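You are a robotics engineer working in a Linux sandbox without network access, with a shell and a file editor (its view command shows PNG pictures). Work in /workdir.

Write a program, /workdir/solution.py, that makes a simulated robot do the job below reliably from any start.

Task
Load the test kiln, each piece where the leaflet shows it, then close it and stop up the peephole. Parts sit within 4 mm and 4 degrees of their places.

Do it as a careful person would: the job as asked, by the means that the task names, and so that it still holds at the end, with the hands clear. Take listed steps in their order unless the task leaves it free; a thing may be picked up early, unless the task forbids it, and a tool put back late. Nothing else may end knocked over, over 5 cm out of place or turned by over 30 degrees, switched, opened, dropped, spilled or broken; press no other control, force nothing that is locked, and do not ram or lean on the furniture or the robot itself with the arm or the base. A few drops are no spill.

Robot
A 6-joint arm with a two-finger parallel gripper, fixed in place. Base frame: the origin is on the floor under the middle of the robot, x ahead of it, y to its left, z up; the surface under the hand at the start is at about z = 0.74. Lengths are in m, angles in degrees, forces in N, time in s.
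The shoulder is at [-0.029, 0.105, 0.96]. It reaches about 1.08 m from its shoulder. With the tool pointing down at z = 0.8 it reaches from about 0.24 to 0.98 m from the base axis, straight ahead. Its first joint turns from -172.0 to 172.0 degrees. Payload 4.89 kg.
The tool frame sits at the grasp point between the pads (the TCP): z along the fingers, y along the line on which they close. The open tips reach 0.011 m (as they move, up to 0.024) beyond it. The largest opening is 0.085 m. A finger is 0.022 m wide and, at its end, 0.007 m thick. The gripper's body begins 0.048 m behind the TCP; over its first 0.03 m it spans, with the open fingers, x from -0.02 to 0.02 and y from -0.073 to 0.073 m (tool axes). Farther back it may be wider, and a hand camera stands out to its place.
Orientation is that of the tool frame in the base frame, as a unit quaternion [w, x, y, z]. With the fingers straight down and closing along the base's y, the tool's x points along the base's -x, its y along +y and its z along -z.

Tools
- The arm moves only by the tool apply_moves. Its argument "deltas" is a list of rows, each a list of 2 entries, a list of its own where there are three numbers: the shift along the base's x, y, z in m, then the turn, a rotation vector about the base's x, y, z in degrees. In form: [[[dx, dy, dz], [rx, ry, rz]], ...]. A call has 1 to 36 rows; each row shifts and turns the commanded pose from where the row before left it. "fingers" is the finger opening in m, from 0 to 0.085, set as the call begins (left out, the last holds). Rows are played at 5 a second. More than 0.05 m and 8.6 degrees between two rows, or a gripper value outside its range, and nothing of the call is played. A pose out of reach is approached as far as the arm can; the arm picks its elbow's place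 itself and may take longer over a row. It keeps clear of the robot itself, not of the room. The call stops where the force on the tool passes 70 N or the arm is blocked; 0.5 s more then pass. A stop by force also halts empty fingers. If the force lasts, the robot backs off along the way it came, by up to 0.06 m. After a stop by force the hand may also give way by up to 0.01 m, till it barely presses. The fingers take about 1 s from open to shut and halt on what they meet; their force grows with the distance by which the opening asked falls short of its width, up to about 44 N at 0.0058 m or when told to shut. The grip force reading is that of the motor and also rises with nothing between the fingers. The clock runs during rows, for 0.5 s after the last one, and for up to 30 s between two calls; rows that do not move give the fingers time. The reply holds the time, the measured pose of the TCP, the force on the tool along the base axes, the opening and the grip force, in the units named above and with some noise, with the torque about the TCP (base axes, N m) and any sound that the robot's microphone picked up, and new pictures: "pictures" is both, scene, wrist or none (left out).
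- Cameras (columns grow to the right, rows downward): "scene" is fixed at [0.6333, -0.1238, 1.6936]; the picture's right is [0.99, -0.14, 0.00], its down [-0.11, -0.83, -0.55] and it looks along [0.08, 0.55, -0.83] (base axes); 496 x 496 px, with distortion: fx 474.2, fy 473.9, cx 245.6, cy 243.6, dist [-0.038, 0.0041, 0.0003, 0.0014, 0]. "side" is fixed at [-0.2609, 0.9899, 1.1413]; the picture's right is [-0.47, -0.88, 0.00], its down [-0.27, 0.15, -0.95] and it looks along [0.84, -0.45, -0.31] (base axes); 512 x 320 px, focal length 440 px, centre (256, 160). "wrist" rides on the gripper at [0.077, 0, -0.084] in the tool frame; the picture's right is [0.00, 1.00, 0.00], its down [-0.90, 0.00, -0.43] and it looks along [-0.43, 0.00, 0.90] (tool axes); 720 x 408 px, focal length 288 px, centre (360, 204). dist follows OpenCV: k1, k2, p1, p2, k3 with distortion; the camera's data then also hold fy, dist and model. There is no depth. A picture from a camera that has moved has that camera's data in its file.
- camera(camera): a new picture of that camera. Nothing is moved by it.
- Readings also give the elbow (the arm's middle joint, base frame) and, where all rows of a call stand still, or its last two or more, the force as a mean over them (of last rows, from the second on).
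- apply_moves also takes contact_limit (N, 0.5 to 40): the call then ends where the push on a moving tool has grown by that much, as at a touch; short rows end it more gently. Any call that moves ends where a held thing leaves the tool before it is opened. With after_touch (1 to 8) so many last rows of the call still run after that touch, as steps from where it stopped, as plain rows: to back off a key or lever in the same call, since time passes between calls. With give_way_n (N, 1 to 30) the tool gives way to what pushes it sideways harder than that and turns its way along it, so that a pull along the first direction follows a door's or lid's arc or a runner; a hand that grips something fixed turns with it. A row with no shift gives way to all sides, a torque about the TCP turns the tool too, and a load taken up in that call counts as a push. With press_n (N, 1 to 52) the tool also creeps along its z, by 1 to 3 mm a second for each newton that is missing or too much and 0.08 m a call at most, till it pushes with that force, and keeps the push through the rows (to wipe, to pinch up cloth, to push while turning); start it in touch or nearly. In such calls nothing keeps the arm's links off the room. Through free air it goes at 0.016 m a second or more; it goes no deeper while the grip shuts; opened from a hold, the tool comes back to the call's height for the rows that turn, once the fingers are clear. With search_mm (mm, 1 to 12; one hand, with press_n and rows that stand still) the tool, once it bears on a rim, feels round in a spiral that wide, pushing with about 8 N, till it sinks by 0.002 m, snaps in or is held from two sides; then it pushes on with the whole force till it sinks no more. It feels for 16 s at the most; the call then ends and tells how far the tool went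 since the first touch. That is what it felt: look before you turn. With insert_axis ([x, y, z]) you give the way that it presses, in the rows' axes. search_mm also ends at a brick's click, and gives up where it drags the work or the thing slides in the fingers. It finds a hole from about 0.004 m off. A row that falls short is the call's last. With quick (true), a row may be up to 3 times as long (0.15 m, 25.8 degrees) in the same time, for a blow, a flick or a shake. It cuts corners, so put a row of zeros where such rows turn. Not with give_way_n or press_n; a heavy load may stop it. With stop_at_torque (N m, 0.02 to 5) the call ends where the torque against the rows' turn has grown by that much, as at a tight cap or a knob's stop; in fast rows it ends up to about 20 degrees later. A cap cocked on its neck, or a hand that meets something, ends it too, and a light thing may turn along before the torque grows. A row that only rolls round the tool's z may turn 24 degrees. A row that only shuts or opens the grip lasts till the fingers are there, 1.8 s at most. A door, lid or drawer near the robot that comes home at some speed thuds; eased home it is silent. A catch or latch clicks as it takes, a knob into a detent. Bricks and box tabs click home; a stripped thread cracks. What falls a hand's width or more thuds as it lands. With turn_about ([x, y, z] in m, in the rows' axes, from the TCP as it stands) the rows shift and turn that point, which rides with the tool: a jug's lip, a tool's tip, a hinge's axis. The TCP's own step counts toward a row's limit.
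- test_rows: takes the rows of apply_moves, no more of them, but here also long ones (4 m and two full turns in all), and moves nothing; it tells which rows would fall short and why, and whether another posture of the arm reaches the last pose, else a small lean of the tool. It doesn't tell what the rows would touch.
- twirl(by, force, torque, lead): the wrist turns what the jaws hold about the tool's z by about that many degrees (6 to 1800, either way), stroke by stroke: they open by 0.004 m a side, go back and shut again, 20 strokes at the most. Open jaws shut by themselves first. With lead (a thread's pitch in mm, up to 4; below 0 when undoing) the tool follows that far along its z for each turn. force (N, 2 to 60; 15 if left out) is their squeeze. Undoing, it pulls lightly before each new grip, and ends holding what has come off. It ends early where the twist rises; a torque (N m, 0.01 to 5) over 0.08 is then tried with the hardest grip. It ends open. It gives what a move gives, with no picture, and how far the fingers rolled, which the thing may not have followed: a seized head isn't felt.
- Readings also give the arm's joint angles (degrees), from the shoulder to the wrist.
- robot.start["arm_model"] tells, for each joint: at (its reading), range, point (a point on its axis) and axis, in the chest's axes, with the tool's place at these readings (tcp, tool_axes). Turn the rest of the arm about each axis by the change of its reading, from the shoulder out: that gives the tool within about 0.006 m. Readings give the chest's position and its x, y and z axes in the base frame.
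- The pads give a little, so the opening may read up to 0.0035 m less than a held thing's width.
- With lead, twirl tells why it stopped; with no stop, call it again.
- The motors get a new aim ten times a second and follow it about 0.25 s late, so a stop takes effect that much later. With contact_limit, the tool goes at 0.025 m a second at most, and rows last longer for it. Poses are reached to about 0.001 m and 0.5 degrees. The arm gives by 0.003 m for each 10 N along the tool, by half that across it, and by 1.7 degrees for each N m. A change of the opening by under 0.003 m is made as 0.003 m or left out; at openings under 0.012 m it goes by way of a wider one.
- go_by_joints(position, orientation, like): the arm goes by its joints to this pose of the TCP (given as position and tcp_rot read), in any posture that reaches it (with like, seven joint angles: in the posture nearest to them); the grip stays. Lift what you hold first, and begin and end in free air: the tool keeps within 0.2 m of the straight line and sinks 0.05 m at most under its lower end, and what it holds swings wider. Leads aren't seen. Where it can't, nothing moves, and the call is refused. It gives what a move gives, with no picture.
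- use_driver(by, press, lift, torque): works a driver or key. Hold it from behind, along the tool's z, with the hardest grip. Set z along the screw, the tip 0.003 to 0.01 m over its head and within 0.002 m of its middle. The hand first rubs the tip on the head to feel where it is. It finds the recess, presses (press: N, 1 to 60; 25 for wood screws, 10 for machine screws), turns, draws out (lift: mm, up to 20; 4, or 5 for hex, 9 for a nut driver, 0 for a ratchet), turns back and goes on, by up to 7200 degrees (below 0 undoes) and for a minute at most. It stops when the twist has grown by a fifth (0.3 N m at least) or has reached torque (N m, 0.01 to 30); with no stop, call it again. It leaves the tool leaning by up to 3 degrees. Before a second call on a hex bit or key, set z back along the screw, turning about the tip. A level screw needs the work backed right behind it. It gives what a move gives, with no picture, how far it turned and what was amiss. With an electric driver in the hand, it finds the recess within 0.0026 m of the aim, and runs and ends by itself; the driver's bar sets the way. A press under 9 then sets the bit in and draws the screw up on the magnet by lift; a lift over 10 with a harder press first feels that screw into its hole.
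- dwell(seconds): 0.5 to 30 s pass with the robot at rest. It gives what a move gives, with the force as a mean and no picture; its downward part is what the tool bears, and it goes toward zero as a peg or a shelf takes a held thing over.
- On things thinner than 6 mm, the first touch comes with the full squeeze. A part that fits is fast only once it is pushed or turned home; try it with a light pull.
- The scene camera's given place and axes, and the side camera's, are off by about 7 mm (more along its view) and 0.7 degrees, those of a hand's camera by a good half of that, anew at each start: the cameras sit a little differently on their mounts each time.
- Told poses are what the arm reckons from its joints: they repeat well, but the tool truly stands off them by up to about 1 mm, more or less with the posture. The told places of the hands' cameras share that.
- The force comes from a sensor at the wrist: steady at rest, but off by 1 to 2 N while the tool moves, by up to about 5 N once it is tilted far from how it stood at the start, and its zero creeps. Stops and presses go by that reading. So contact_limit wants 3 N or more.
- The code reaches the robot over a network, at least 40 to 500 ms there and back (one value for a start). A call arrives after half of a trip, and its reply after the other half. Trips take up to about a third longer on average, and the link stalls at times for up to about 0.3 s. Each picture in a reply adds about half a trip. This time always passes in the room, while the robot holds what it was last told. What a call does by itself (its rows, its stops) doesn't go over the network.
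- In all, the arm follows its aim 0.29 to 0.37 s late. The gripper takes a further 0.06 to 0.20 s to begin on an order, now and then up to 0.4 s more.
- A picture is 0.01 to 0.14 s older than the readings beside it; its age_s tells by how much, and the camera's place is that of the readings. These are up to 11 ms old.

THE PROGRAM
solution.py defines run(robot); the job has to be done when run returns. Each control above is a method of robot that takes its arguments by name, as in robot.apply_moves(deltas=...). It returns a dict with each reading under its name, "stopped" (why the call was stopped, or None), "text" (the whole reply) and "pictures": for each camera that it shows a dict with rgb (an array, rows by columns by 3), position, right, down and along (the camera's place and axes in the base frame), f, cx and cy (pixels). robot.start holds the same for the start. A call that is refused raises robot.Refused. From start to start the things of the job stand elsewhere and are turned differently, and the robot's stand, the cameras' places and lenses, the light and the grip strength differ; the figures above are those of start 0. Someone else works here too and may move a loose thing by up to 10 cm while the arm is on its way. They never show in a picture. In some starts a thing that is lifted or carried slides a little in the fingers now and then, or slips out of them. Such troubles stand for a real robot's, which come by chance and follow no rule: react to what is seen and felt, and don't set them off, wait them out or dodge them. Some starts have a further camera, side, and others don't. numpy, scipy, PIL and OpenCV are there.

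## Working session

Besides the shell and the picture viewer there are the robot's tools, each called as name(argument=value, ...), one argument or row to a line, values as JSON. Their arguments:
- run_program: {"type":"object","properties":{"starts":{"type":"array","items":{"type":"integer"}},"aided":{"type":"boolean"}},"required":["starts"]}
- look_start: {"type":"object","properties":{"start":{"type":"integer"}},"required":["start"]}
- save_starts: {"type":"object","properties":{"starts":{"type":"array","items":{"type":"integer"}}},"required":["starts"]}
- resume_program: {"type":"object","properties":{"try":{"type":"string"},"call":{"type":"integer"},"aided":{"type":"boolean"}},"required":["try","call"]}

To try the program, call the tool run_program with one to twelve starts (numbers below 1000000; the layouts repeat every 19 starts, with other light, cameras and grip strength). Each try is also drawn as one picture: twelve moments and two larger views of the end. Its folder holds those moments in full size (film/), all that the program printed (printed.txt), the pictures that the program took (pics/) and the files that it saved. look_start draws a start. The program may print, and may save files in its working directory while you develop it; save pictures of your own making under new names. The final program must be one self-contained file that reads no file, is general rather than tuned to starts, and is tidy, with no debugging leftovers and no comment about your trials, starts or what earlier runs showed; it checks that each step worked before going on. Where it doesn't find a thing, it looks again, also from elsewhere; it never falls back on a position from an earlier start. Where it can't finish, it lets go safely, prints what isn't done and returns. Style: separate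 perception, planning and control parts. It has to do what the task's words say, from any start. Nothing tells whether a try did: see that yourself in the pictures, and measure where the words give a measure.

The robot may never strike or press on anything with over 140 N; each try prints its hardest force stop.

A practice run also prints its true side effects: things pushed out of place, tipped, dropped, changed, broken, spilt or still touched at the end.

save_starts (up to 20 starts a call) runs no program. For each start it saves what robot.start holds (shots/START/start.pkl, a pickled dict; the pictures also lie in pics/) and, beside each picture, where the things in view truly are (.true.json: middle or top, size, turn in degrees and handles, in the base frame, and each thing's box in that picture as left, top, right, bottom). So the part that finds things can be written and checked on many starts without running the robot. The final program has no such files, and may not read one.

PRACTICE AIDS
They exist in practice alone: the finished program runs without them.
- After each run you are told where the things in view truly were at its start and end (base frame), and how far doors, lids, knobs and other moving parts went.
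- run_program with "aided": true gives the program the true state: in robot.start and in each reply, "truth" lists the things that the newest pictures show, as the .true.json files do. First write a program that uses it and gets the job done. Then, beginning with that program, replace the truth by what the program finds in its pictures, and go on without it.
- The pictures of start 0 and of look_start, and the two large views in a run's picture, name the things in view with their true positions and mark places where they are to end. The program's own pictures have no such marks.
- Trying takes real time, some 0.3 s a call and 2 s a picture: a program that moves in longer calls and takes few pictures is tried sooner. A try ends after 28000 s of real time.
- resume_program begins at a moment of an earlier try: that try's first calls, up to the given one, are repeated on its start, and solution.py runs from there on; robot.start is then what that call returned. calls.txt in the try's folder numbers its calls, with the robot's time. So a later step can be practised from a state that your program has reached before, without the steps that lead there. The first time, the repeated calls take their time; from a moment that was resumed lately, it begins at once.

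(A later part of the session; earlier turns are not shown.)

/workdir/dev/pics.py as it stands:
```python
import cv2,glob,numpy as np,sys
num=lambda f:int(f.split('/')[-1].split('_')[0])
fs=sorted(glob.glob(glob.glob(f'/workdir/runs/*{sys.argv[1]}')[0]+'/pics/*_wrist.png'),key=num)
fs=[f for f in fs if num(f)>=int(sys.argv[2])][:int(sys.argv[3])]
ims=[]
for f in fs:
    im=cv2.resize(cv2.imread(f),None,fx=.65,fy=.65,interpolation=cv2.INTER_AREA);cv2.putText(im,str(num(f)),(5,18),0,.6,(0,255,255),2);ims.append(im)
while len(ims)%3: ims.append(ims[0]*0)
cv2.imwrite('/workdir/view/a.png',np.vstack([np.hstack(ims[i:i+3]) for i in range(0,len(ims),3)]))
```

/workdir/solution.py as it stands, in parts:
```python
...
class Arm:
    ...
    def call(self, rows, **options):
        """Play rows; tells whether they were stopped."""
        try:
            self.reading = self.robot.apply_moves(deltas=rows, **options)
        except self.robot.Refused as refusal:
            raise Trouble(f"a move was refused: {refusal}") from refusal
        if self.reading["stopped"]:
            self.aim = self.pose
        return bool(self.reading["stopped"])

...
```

View /workdir/view/a311.png

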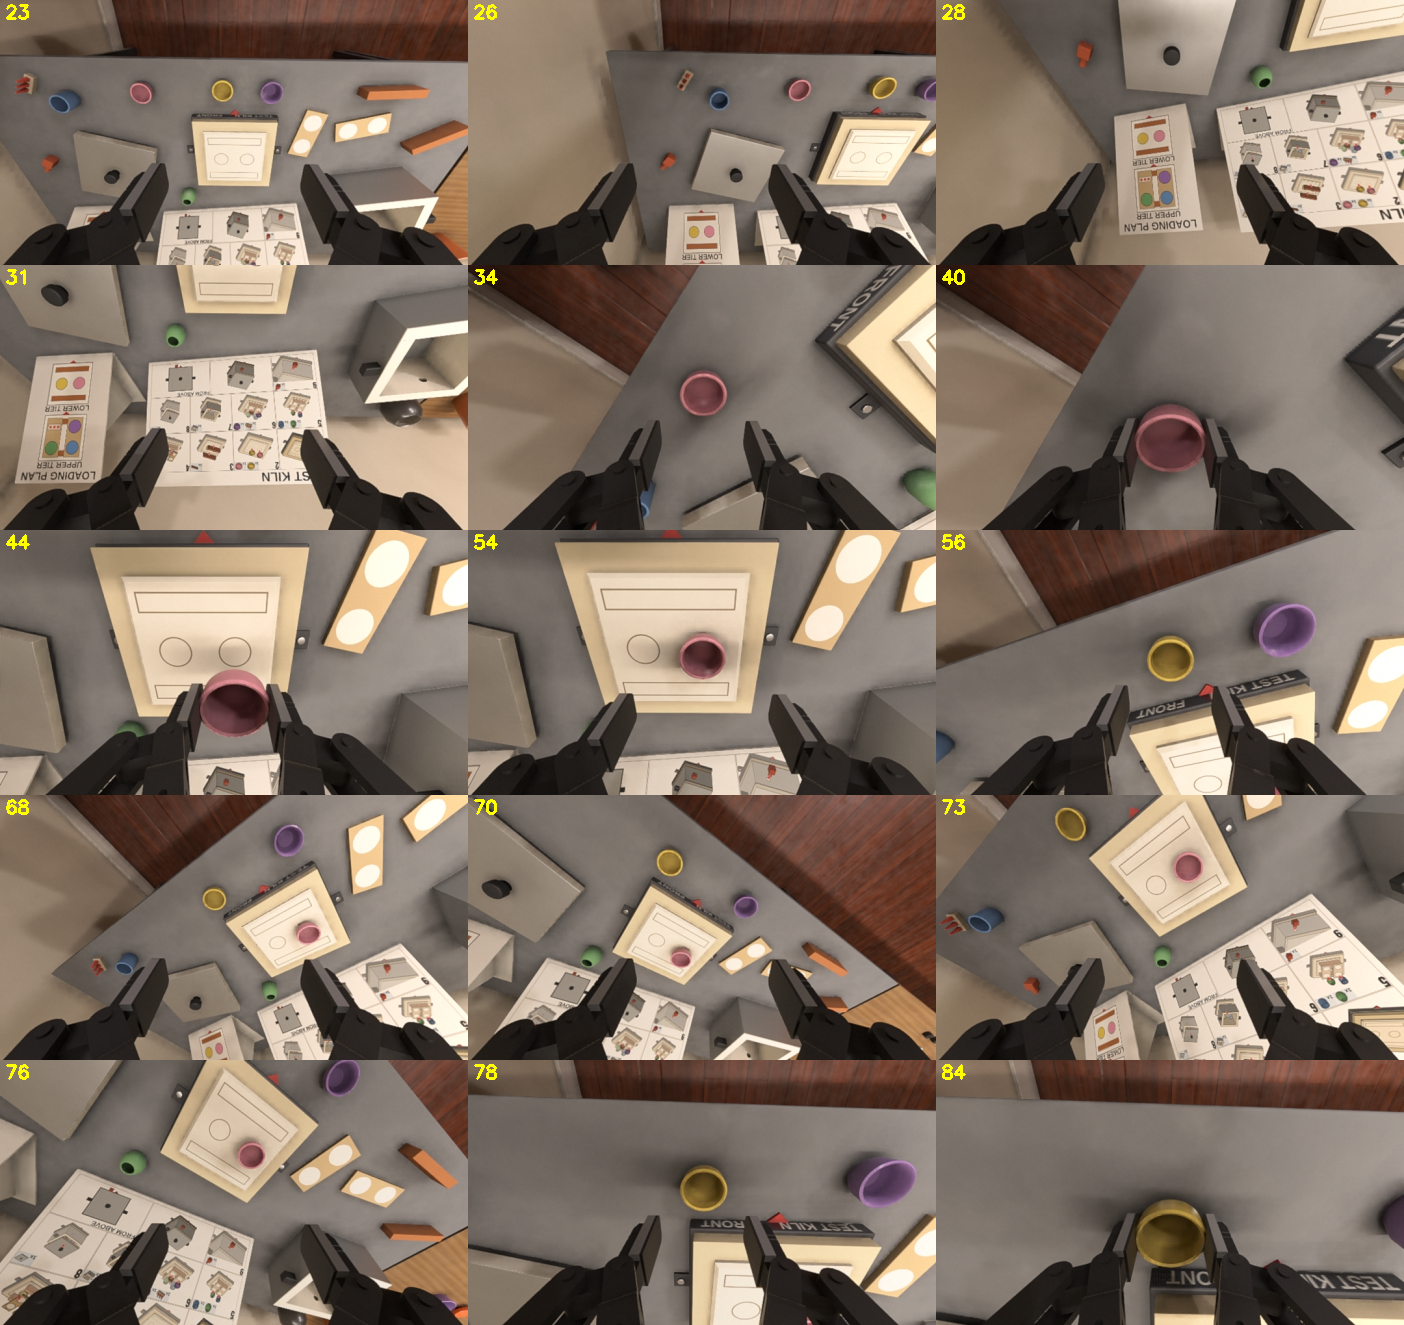

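View /workdir/view/a316.png

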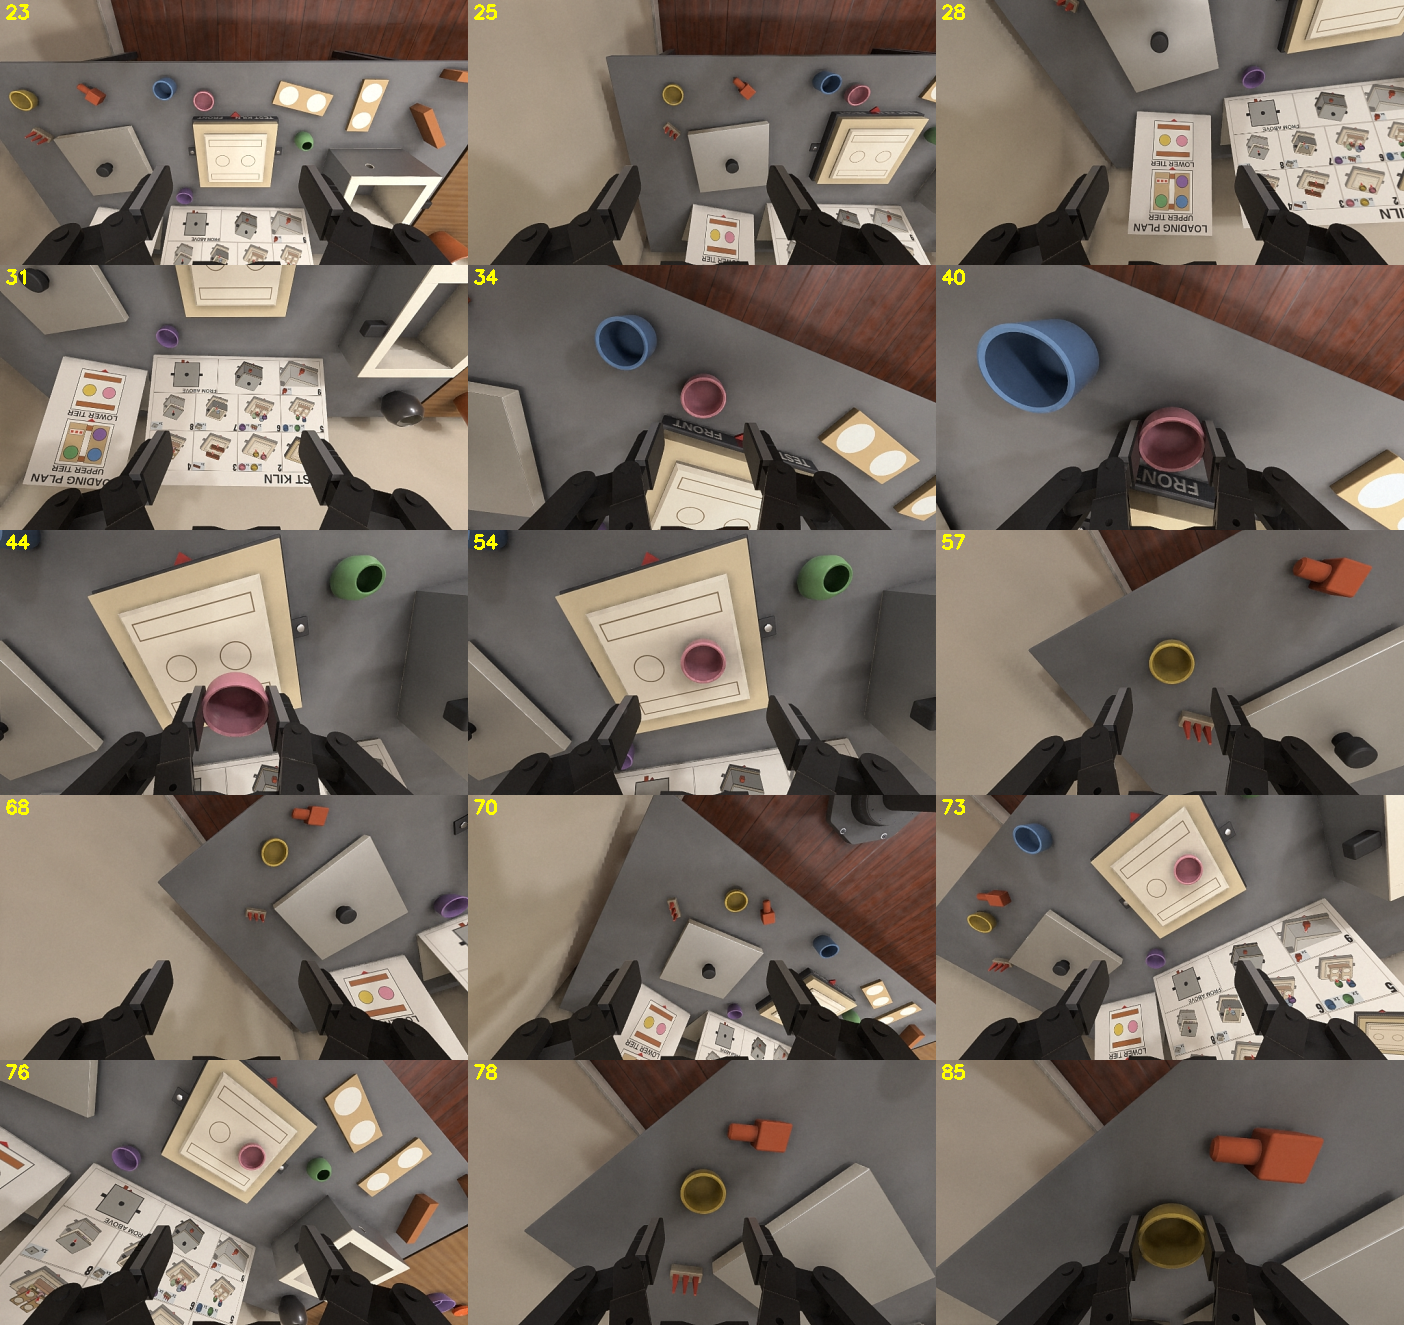

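```bash
cd /workdir && python dev/pics.py 049_start313 131 12 && cp view/a.png view/a313.png; python dev/pics.py 049_start313 305 21 && cp view/a.png view/a313b.png; python dev/pics.py 049_start314 265 12 && cp view/a.png view/a314.png; python dev/pics.py 049_start320 289 12 && cp view/a.png view/a320.png
```

```text
(no output)
```

View /workdir/view/a313.png

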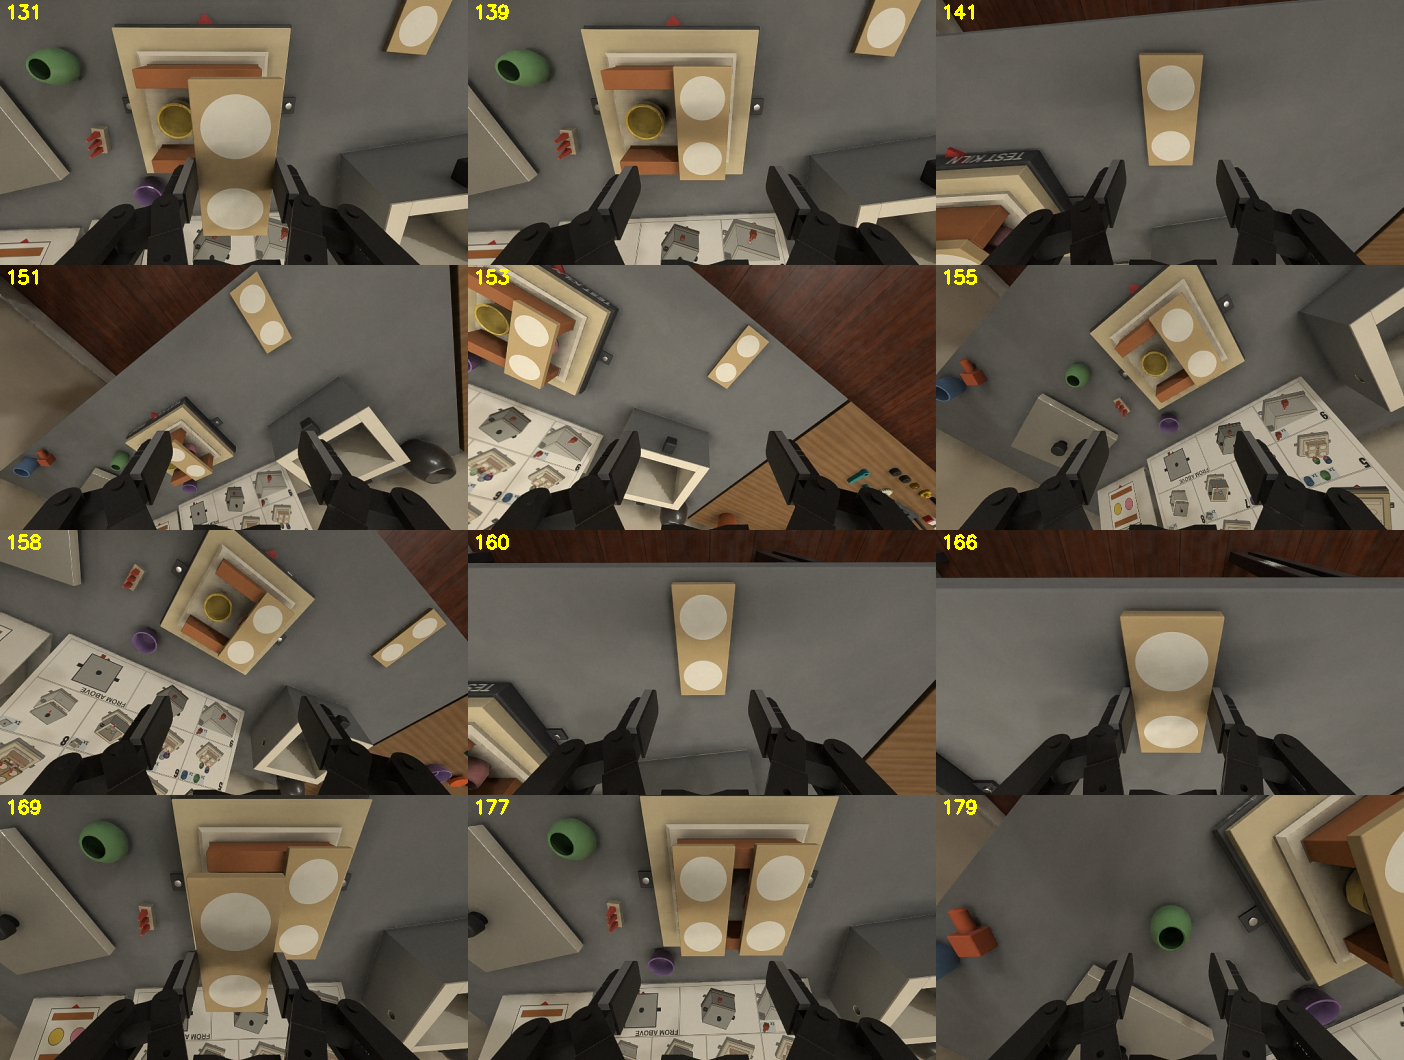

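View /workdir/view/a313b.png

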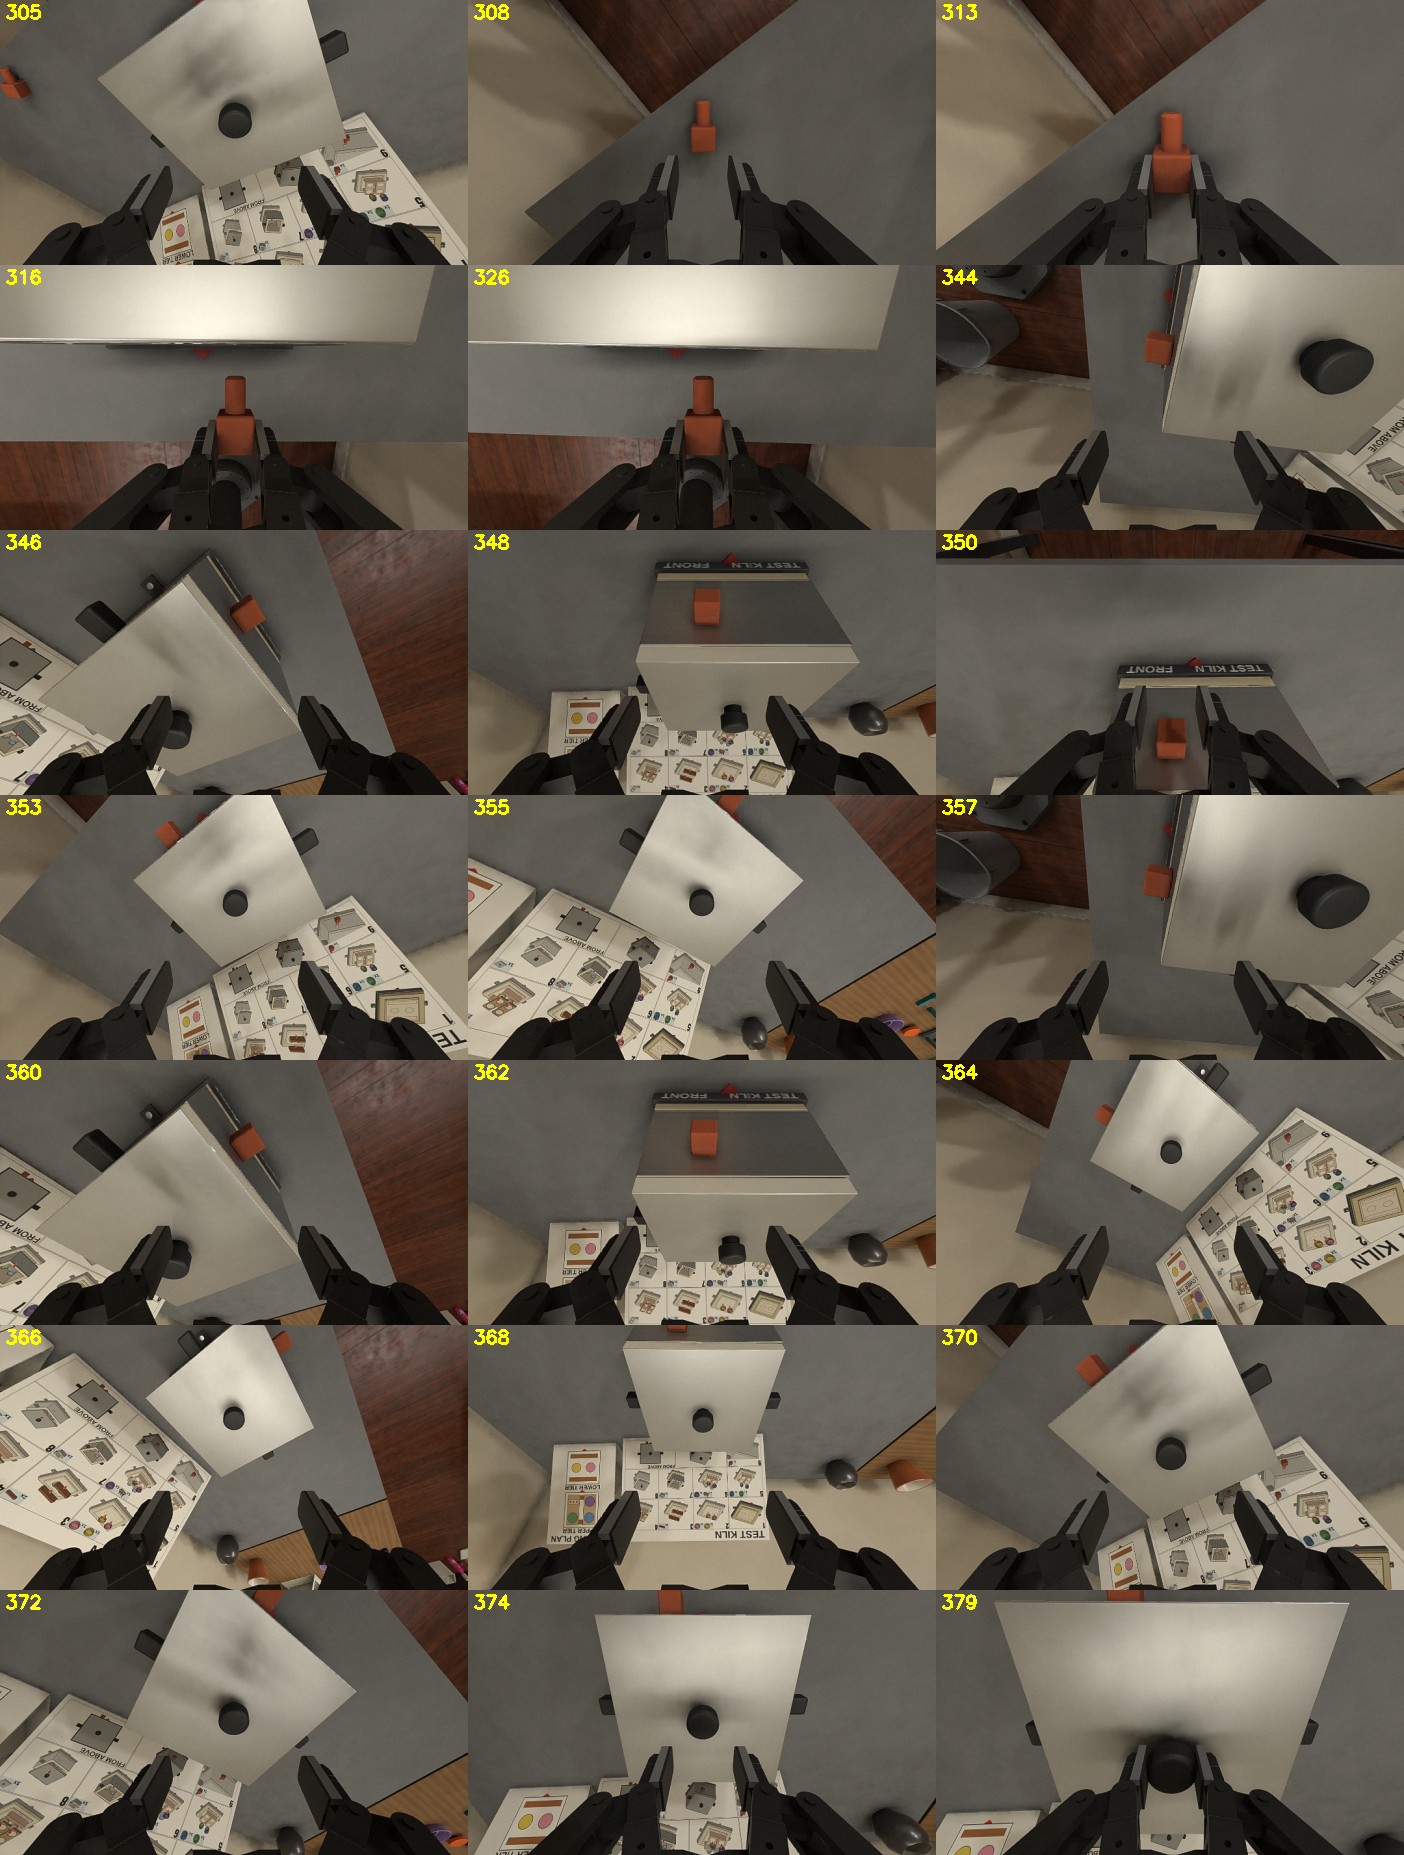

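View /workdir/view/a314.png

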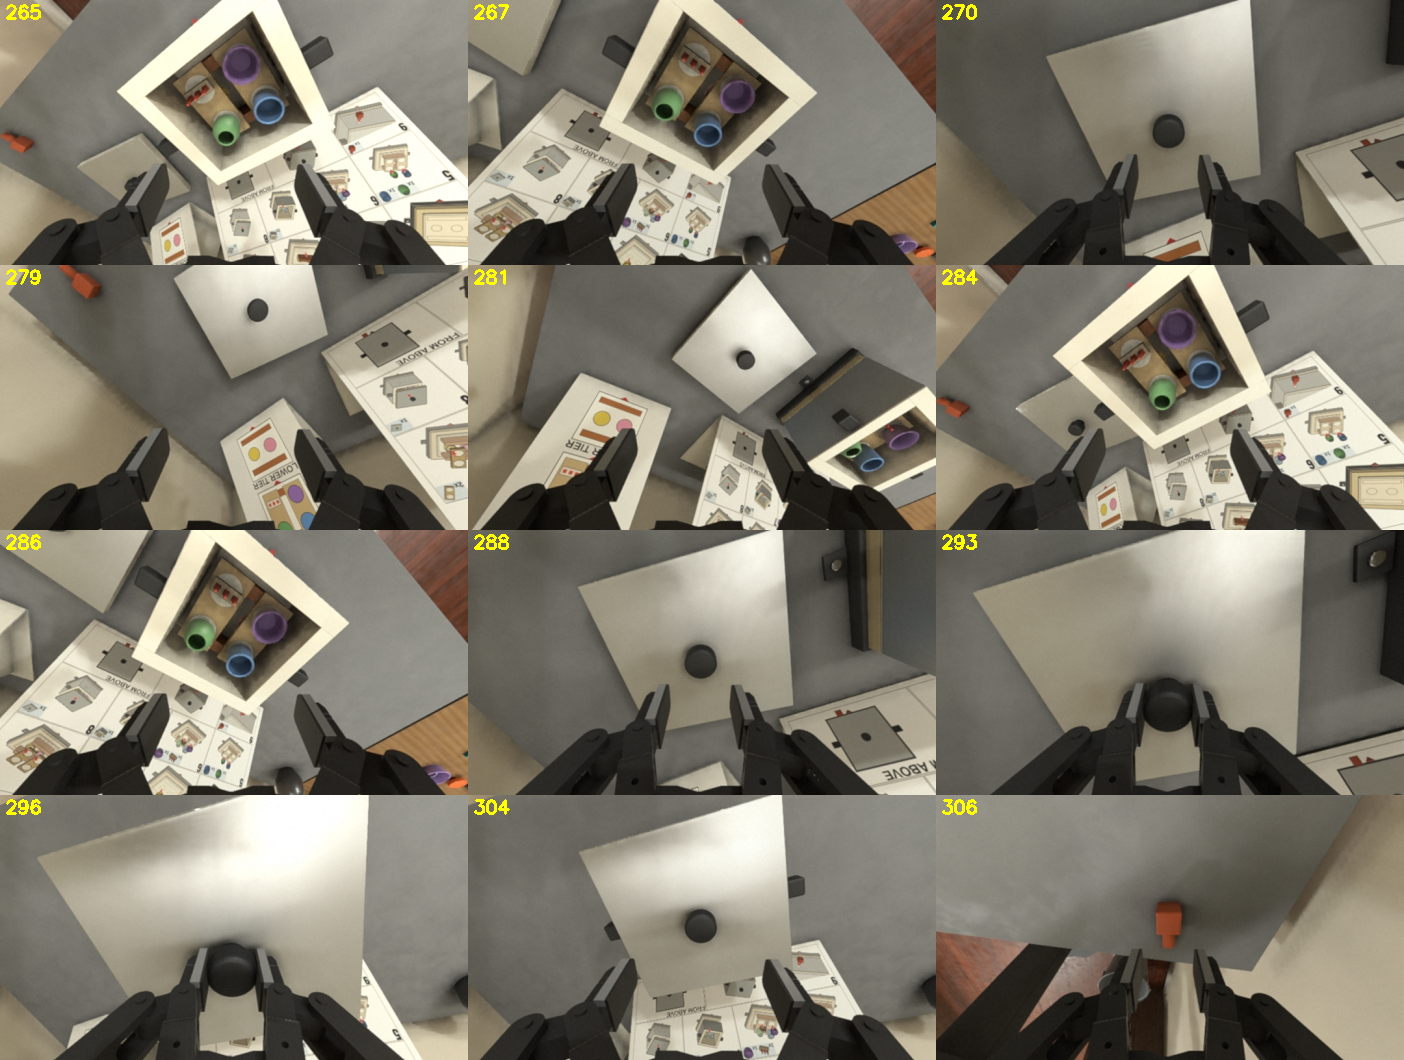

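View /workdir/view/a320.png

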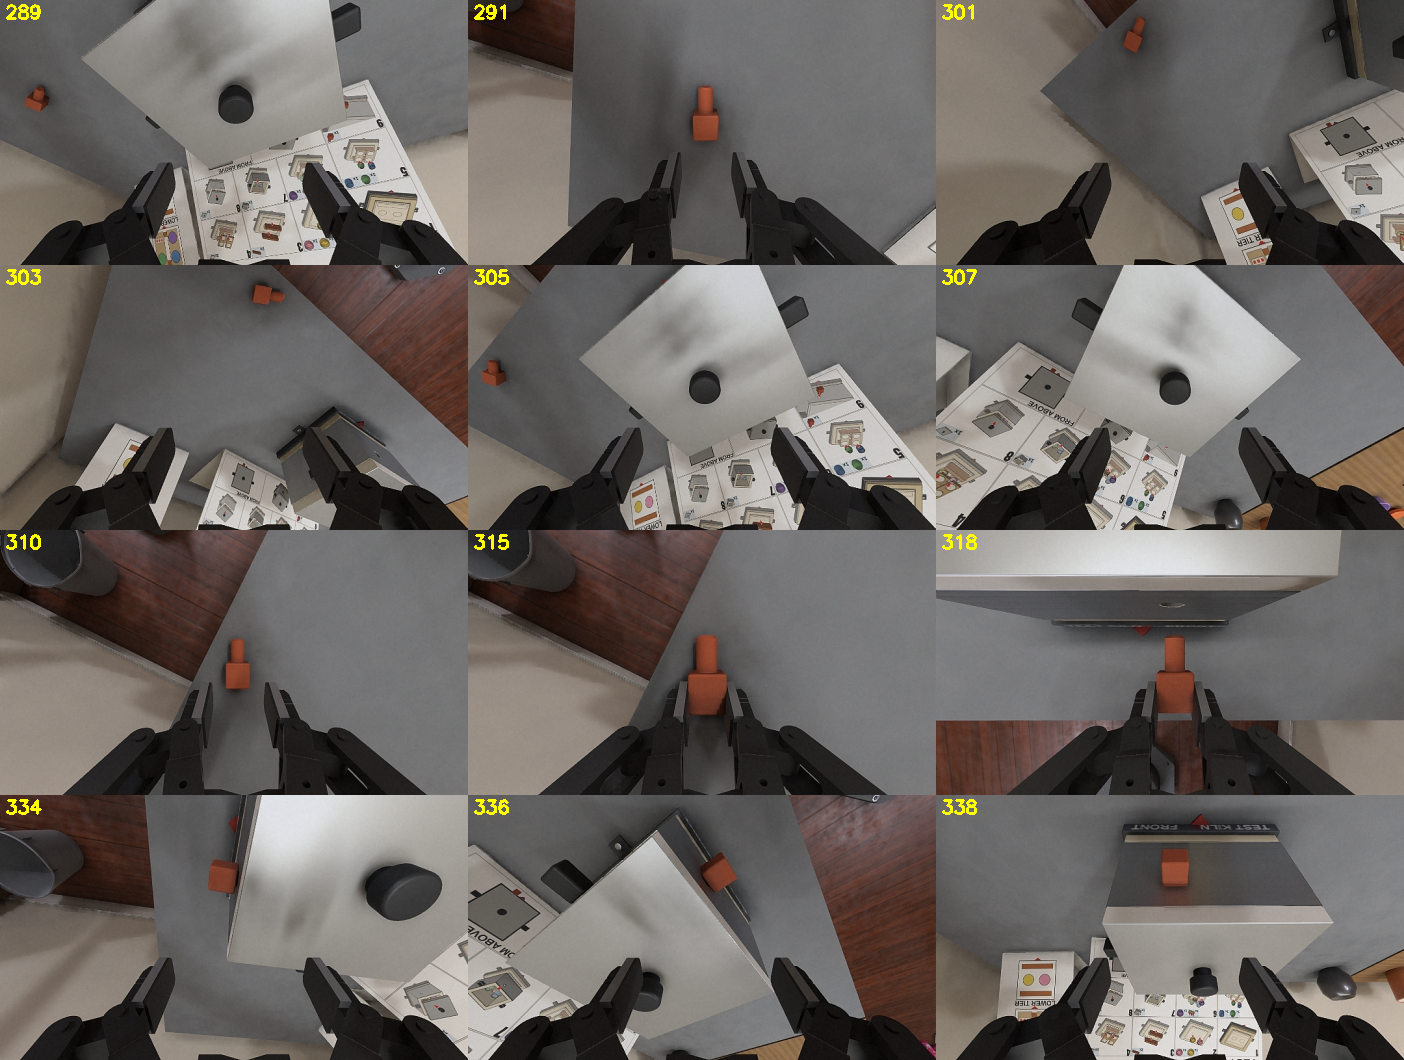

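```bash
cd /workdir && sed -n 305,400p runs/049_start313/calls.txt | tr '\n' ';' | sed 's/ apply_moves//g'; echo; ls dev; cat dev/final.sh; python dev/pics.py 049_start313 372 9 && cp view/a.png view/a313c.png; sed -n 1700,1880p solution.py
```

```text
305 796.7 s;306 800.0 s;307 801.0 s;308 804.3 s;309 805.2 s;310 810.6 s;311 811.6 s;312 816.7 s;313 817.7 s;314 820.5 s;315 821.5 s;316 825.9 s;317 826.8 s;318 831.1 s;319 832.0 s;320 835.1 s;321 836.0 s;322 839.7 s;323 840.7 s;324 843.9 s;325 844.9 s;326 849.3 s;327 850.3 s;328 852.4 s;329 855.9 s;330 857.7 s;331 859.6 s;332 860.6 s;333 862.6 s;334 863.6 s;335 864.6 s;336 869.3 s;337 873.0 s;338 874.9 s;339 876.6 s;340 878.6 s;341 880.7 s;342 881.7 s;343 885.5 s;344 886.4 s;345 889.7 s;346 890.6 s;
acc.py
bad1.pkl
bad2.pkl
base.py
build.sh
cal.pkl
col.pkl
collect.py
ed.py
end.py
ex1.py
ex2.py
ex3.py
ex4.py
ex5.py
ex6.py
exp_264.py
exp_hold.py
exp_lying.py
final.sh
final_037.py
final_042.py
final_049.py
force.py
force_ends.py
he14.pkl
hook.py
lib.py
m1.pkl
m1.py
m2.py
m3.py
mc.py
measure.py
mk_hold.py
mkexp.py
pics.py
r1.py
r2.py
r3.py
sabotage.py
sabotage2.py
shoves.py
show.py
slips.py
solution_016.py
solution_027.py
solution_029.py
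solution_031.py
solution_035.py
src_v1
src_v2
src_v3
src_v4
src_v5
sum.sh
t1.py
t10.py
t11.py
t12.py
t13.py
t14.py
t15.py
t16.py
t17.py
t18.py
t19.py
t2.py
t20.py
t21.py
t22.py
t23.py
t24.py
t25.py
t3.py
t30.py
t31.py
t32.py
t33.py
t34.py
t35.py
t36.py
t37.py
t38.py
t39.py
t4.py
t40.py
t41.py
t42.py
t43.py
t44.py
t45.py
t5.py
t50.py
t51.py
t52.py
t53.py
t54.py
t55.py
t56.py
t57.py
t58.py
t59.py
t6.py
t60.py
t60_035.pkl
t60_036.pkl
t61.py
t62.py
t63.py
t64.py
t65.py
t66.py
t67.py
t68.py
t69.py
t7.py
t70.py
t71.py
t72.py
t73.py
t74.py
t75.py
t76.py
t77.py
t8.py
t9.py
trk.py
#!/bin/sh
# the final file: the sources without note() lines
cd /workdir && cat src/*.py | grep -v '^ *note(' > solution.py && python -c "import solution" && rm -rf __pycache__
                self.set_aside()
        if self.is_holding():
            self.arm.feel(shift((self.scene.level - self.arm.aim[2, 3]) * Z) @ self.arm.aim, 5)
            self.arm.set_fingers(self.hold.width + PLACE_ROOM)
        if self.scene and self.arm.aim[2, 3] < self.scene.level + 0.25:
            self.arm.feel(shift(0.1 * Z) @ self.arm.aim, 10)

    # ---- getting about and looking

    def go(self, pose, opening=WIDEST_OPENING):
        held = self.hold and self.hold.thing
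        poses = None if pose is None else self.planner.route(self.arm.aim, pose, opening, held)
        if poses is None:
            raise Trouble("there is no clear way")
        if held:
            self.arm.follow(poses, 0.03)
        else:
            self.arm.follow(poses, 0.045, fingers=float(opening))

    def look_from(self, outlooks):
        """Pictures from those of the outlooks (target, heading, distance, lean) that can be got to."""
        views = []
        for outlook in outlooks:
            try:
                self.go(self.planner.outlook(*outlook))
                views.append(self.arm.look())
            except Trouble as trouble:
                print(f"an outlook is left out: {trouble}")
        return views

    def over_table(self, outlooks):
        kiln = self.scene.kiln.pose
        return [(apply(kiln, (x, y, 0)), bearing(kiln[:, 1]) + heading, distance, lean)
                for x, y, heading, distance, lean in outlooks]

    def around(self, point, distance=0.3, veer=35, lean=8):
        """Two outlooks on a point, from the kiln's front left and front right."""
        return [(point, bearing(self.scene.kiln.pose[:, 1]) + side, distance, lean) for side in (-veer, veer)]

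    def kiln_guesses(self):
        """Places at which to look for the kiln: what the fixed cameras suggest, then all round."""
        pictures, hand = self.arm.robot.start["pictures"], self.arm.pose[:3, 3]
        for name in ("scene", "side"):
            if name in pictures:
                yield from (kiln for _, kiln in guess_kiln(View(pictures[name], Lens(pictures[name])), hand))
        for veer in (0, 25, -25):
            yield Thing(KILN, turn((bearing(hand) + veer) * Z) @ standing_at(0.7, 0, TABLE_Z, 0))

    def find_kiln(self):
        """Find the kiln base and calibrate the hand's camera on it; gives the views of it."""
        for guess in self.kiln_guesses():
            self.scene = Scene(guess)
            self.planner = Planner(self.kinematics, self.scene)
            self.arm.lens.mount = np.eye(4)
            views = self.look_from([(guess.middle, bearing(guess.middle), 0.38, 0)])
            found = views and guess_kiln(views[0], self.arm.pose[:3, 3])
            support, kiln = max(found, key=lambda entry: entry[0], default=(0, None))
            if support < 0.9 * LIKELY:
                continue
            kiln = self.scene.kiln = face_front(kiln, views)
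            views += self.look_from((kiln.middle, bearing(kiln.pose[:, 1]) + veer, 0.28, lean)
                                    for veer, lean in ((-135, -15), (-65, 0), (65, 0), (135, -15)))
            kiln = self.scene.kiln = face_front(calibrate(kiln, views), views)
            if len(views) > 2 and np.mean([edge_support(kiln, view)[0] for view in views]) > LIKELY:
                return views
        self.scene = None
        raise Trouble("the kiln is nowhere to be seen")

    def survey(self):
        views = self.find_kiln()
        self.arm.lens.grey = measure_grey(self.scene.kiln, views)
        views += self.look_from(self.over_table(self.ROUND))
        self.scene.kiln = calibrate(self.scene.kiln, views)
        self.scene.take_stock(views)
        self.search()

    def search(self):
        """Look for missing pieces: where they were last, then over the table, then from other sides.

        A pot on its side is also looked at from both ends, since mouth and foot look alike from above.
        """
        spots = [(*piece.middle[:2], self.scene.level + 0.04) for piece in self.scene.lost]
        rounds = [self.around(np.array(spot), 0.33) for spot in spots]
        for outlooks in rounds + [self.over_table(self.SECOND_ROUND), self.over_table(self.ROUND)]:
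            views = self.scene.missing and self.look_from(outlooks)
            if views:
                self.scene.find_missing(views)
        self.scene.lost = []
        for piece in [piece for piece in self.scene.pieces if piece.rolls]:
            axis = piece.pose[:, 2]
            views = self.look_from((piece.middle, bearing(way), 0.22, 36) for way in (axis, -axis))
            if views:
                self.scene.tell_ends(piece, views)

    def regain(self):
        """After a setback, put down what is still in the fingers and find what has gone astray."""
        if self.is_holding():
            self.set_aside()
        elif self.hold:
            self.scene.lost.append(self.hold.thing.moved(self.arm.pose))
            self.hold = None
        if self.scene.lost:
            self.search()

    def check_kiln(self, step):
        """See that the steps before this one (None: all steps) still hold, as far as they can be seen.

        Before the wall section goes on, the camera also looks under the shelves.
        """
        middle, below = self.scene.kiln.middle + (0.04 if step else 0.09) * Z, step is WALL_STEP
        low_outlooks = self.around(middle, 0.28, 75, 45)[::-1] if below else []
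        views = self.look_from(self.around(middle) + low_outlooks)
        doubted = []
        for piece in filter(None, map(self.scene.placed, reversed(STEPS))):
            covered = self.planner.without(piece).in_the_way(piece)
            if (below or not covered) and self.scene.doubts(piece, views, covered):
                doubted.append(piece)
        for piece in doubted:
            if piece in self.scene.pieces:
                self.uncover(piece)
                self.scene.sight(piece, self.near_views(piece), 0.5 * LIKELY)
        if self.scene.next_step() is not step:
            raise Trouble("something in the kiln is out of place")

    def near_views(self, piece):
        """Pictures of a piece from near by, from either side and from the front."""
        distance = 0.16 + piece.shape.radius
        views = self.look_from([*self.around(piece.middle, distance, 55, 10),
                                (piece.middle, bearing(self.scene.kiln.pose[:, 1]), distance, 28)])
        if not views:
            raise Trouble(f"the {piece.shape.name} cannot be looked at")
        return views

    # ---- handling

    def is_holding(self):
        return self.hold is not None and self.arm.opening > self.hold.width - 0.7 * self.SQUEEZE

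    def heeds(self, doubt):
        """A doubt that rests on a single picture is heeded once for each step."""
        key = doubt, self.scene.next_step()
        self.doubts[key] += 1
        return self.doubts[key] == 1

    def load(self, step):
        """Bring a piece to a step's place, and see that it is there."""
        if not self.scene.piece_for(step):
            self.search()
        for _ in range(self.MOST_MOVES):
            if self.scene.placed(step):
                return
            piece, target = self.scene.piece_for(step), self.scene.target(step)
            if not piece:
                raise Trouble("it is nowhere to be seen")
            move = self.planner.next_move(piece, target)
            if not move:
                self.draw_in(piece)
                continue
            self.carry(move)

    def uncover(self, piece):
        """Set aside whatever lies over a piece."""
        for _ in range(self.MOST_MOVES):
            move = self.planner.without(piece).in_the_way(piece) and self.planner.next_move(piece)
            if not move:
                return
            self.carry(move)

    def carry(self, move):
        try:
            if self.pick(move):
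                self.put(move.target)
        except Trouble:
            if not self.hold:
                self.planner.shunned.append(move.pick)
            raise

    def draw_in(self, piece):
        """Pull nearer a wall section that no grip serves; any other such piece is to be found anew."""
        haul = piece.shape is WALL and self.planner.without(piece).haul(piece)
        if not haul:
```

View /workdir/view/a313c.png

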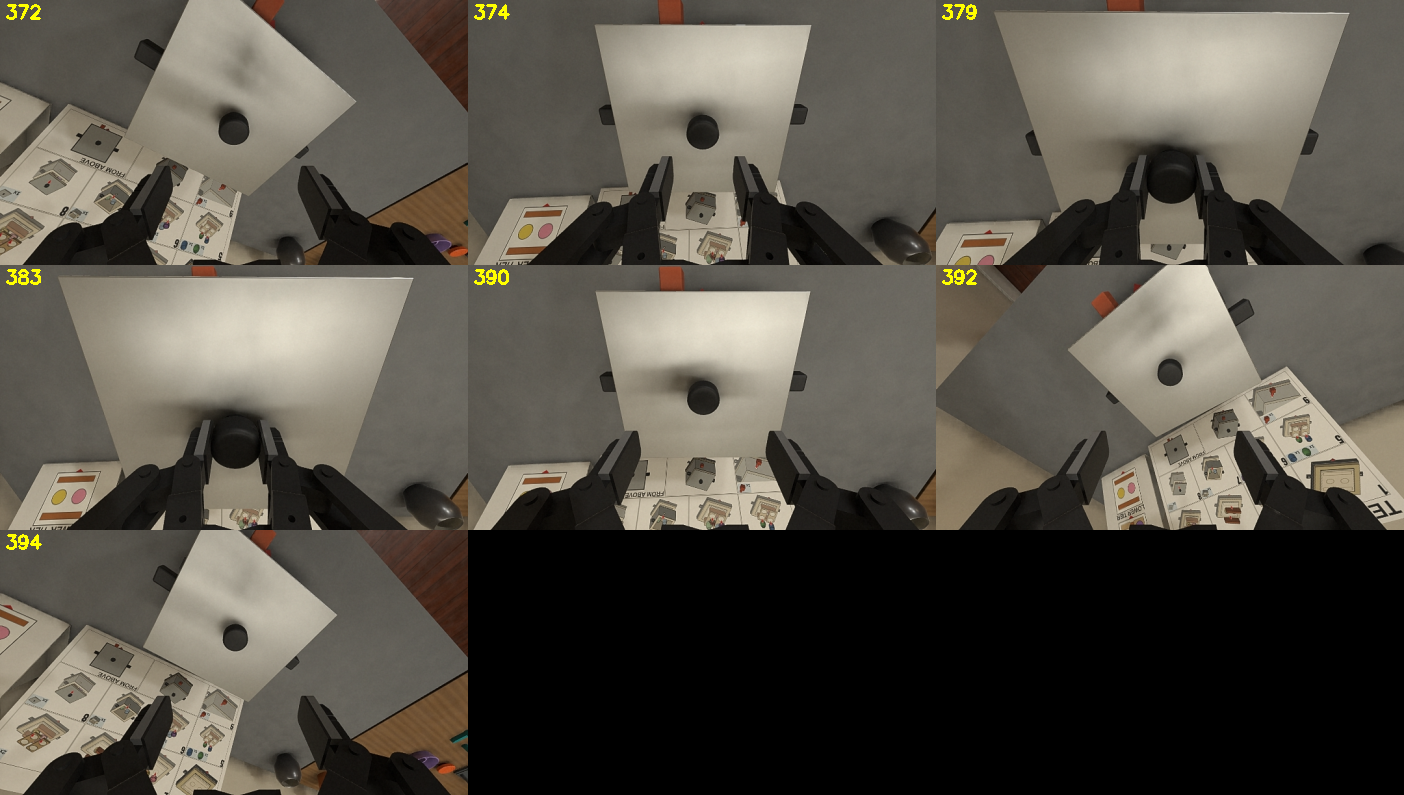

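```bash
cd /workdir && cat dev/lib.py; cat dev/t77.py; ls src; cat runs/049_start313/pics/350_wrist.json; sed -n 340,400p runs/049_start313/calls.txt | tr '\n' ';'
```

```text
import glob, pickle, json, sys, time
for _f in sorted(glob.glob('/workdir/src/*.py')): exec(compile(open(_f).read(), _f, 'exec'))
def note(*a,**k): pass
def quat_pose(r):
    q=r['tcp_rot'];T=shift(r['position']);T[:3,:3]=Rotation.from_quat([q[1],q[2],q[3],q[0]]).as_matrix();return T
def grid(ims,n,f):
    ims=list(ims)
    while len(ims)%n: ims.append(ims[0]*0)
    cv2.imwrite(f,np.vstack([np.hstack(ims[j:j+n]) for j in range(0,len(ims),n)])[...,::-1].clip(0,255).astype(np.uint8))
def overlay(view,things,others=(),k=1,col=(0,255,255)):
    im=cv2.resize(view.image.clip(0,255).astype(np.uint8),None,fx=k,fy=k,interpolation=cv2.INTER_CUBIC)
    for t in things:
        for p in Outline(t,view,[o for o in others if o is not t]).pixels: cv2.circle(im,tuple(((p*k-.5)*16).astype(int)),9,col,-1,cv2.LINE_AA,4)
    return im
def zoom(view,thing,others=(),size=240,scale=1.5,label=''):
    c=view.project(thing.middle);k=size/2/(scale*max(thing.shape.radius,thing.shape.height/2)/view.pixel_size(thing.middle))
    M=np.array([[-k,0,size/2+k*(c[0]-.5)],[0,-k,size/2+k*(c[1]-.5)]]);im=cv2.warpAffine(view.image.clip(0,255).astype(np.uint8),M,(size,size),flags=cv2.INTER_CUBIC)
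    for q in Outline(thing,view,others).pixels: cv2.circle(im,tuple(((M@[q[0]-.5,q[1]-.5,1])*16).astype(int)),10,(0,255,255),-1,cv2.LINE_AA,4)
    cv2.putText(im,label,(3,14),0,.45,(255,255,0),1);return im
def load(run,lens=None):
    start,shots=pickle.load(open(f'/workdir/runs/{run}/log.pkl','rb'));lens=lens or Lens()
    return start,[View(s['pic'],lens,quat_pose(s['r']),s['r']['gripper_width']) for s in shots if s['cam']=='wrist']
def truth(n):
    d={}
    import os
    for f in glob.glob(f'/workdir/shots/{n%19}/pics/*.true.json'):
        for t in json.load(open(f))['things']: d[(t['name'],tuple(t['centre']))]=t
    return list(d.values())
SH={'kiln prop':PROP,'kiln shelf':SHELF,'pink unfired dish':PINK_DISH,'yellow unfired dish':YELLOW_DISH,'blue unfired cup':CUP,'green unfired vase':VASE,'purple unfired bowl':BOWL,'witness cone pack':CONE_PACK,'kiln wall section':WALL,'kiln lid':LID,'peephole bung':BUNG}
def true_things(n): return [Thing(SH[t['name']],standing_at(*t['centre'][:2],TABLE_Z,t['yaw'])) for t in truth(n) if t['name'] in SH]
def calibrated(n):
    cal=pickle.load(open('/workdir/dev/cal.pkl','rb'));start,V=load(f'007_start{n}');V[0].lens.mount=cal[n][1];return start,V,Thing(KILN,cal[n][0])
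def err(t,T):
    o=min((o for o in T if o.shape is t.shape),key=lambda o:length(o.middle-t.middle),default=None)
    if o is None: return 0,0
    return length(o.middle-t.middle)/MM, wrap(bearing(t.pose[:,0])-bearing(o.pose[:,0]),t.shape.symmetry) if t.shape.symmetry else 0
NAMES={s.name:s for s in (KILN,PINK_DISH,YELLOW_DISH,CUP,VASE,BOWL,PROP,SHELF,CONE_PACK,WALL,LID,BUNG,LEAFLET,PLAN_CARD)}
class Run:
    def __init__(s,run):
        s.dir=glob.glob(f'/workdir/runs/*{run}')[0];s.__dict__.update(pickle.load(open(s.dir+'/log.pkl','rb')));s.lens=Lens.__new__(Lens);s.lens.seat=s.__dict__.get('seat',inverse(quat_pose(s.shots[0]['r']))@Lens(s.shots[0]['pic']).seat);s.lens.mount=s.mount;s.lens.grey=s.grey
        s.files=sorted(glob.glob(s.dir+'/pics/*_wrist.png'),key=lambda f:int(f.split('/')[-1].split('_')[0]))[1:]
        s.shots=[x for x in s.shots if x['cam']=='wrist']
        sc=[n[4] for n in s.notes if n[4]];s.scene=[Thing(NAMES[a],p) for a,p in sc[0]] if sc else None
    def view(s,i):
        sh=s.shots[i];return View({**sh['pic'],'rgb':cv2.imread(s.files[i])[...,::-1]},s.lens,quat_pose(sh['r']),sh['r']['gripper_width'])
    def things(s,i): return [Thing(NAMES[n[3][0]],n[3][1]) for n in s.notes if n[1]==i and n[3]]
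def topview(k,things,extra=(),s=700):
    im=np.full((int(.7*s),int(1.3*s),3),255,np.uint8);f=lambda P:np.int32((apply(inverse(k.pose),P)[:,:2]*(1,-1)+(.65,.38))*s)
    for t in things:
        for so in t.shape.bulk: cv2.polylines(im,[cv2.convexHull(f(apply(t.pose,so.corners)))],True,(0,0,0),1,cv2.LINE_AA)
    for P in extra:
        for q in f(P): cv2.circle(im,tuple(map(int,q)),1,(255,0,0),-1)
    return im
def state(R,call):
    """Scene as believed at a call of a run (roughly: pieces in the hand stay where they were taken)."""
    T=list(R.scene);held=cur=None
    for n,i,t,th,_ in R.notes:
        if n>call: break
        if th and (t.startswith('sight') or t.startswith('found') and i>11):
            q=Thing(NAMES[th[0]],th[1])
            if not any(o.shape is q.shape for o in T): T.append(q)
            old=held if held and held.shape is q.shape else min((o for o in T if o.shape is q.shape),key=lambda o:length(o.middle-q.middle))
            T[T.index(old)]=cur=q;held=None
        if t.startswith('hold'): held=cur
    sc=Scene(T[0]);sc.cards=[t for t in T if t.shape in(LEAFLET,PLAN_CARD)];sc.pieces=[t for t in T[1:] if t not in sc.cards];sc.ends=(-.596,.596)
    c=np.vstack([t.corners for t in R.scene if t.shape not in(LEAFLET,PLAN_CARD)]);c=apply(inverse(sc.kiln.pose),c)[:,:2];sc.worktop=c.min(0),c.max(0)
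    return sc,Planner(Kinematics(R.start),sc),held
import sys
sys.argv=['x']
exec(open('/workdir/dev/t33.py').read())
ims=[]
for n,want in ((3,(1,)),(4,(3,)),(6,(0,1)),(7,(1,))):
    rng=np.random.default_rng(n);c=0
    for k in (6,7):
      for rep in range(2):
        sc,P,here=layout(n)
        for st in STEPS[:k]: sc.replace(sc.piece_for(st),Thing(st.shape,sc.target(st)))
        p=sc.piece_for(STEPS[k]);oth=sc.without(p).things
        while True:
            t=Thing(p.shape,shift(np.r_[rng.uniform(-.07,.07,2),0])@turn(rng.uniform(0,360)*Z,p.middle)@turn(90*X,p.middle)@p.pose).resting(sc.level)
            if clearance(t.shell,oth)>0.002 and apply(inverse(sc.kiln.pose),t.middle)[1]>-.2: break
        sc.replace(p,t)
        if c in want:
            print(n,c,t.middle.round(3),len(P.without(t).picks(t)),[(round(a,1),round(g.cost)) for a,g,_ in P.without(t).picks(t)])
            ims.append(topview(sc.kiln,sc.things,[apply(t.pose,[(0,0,z) for z in np.linspace(.02,.08,12)])],s=500))
        c+=1
grid(ims,2,'/workdir/view/a.png')
a_geometry.py
b_catalogue.py
c_view.py
d_scene.py
e_arm.py
f_plan.py
g_control.py
h_job.py
{"position": [0.4518, 0.3873, 0.9246], "right": [-0.7101, 0.7038, 0.0206], "down": [0.5473, 0.5334, 0.645], "along": [0.4429, 0.4693, -0.7639], "f": 287.6, "cx": 360.0, "cy": 204.0, "age_s": 0.047}340 878.6 s apply_moves;341 880.7 s apply_moves;342 881.7 s apply_moves;343 885.5 s apply_moves;344 886.4 s apply_moves;345 889.7 s apply_moves;346 890.6 s apply_moves;
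```

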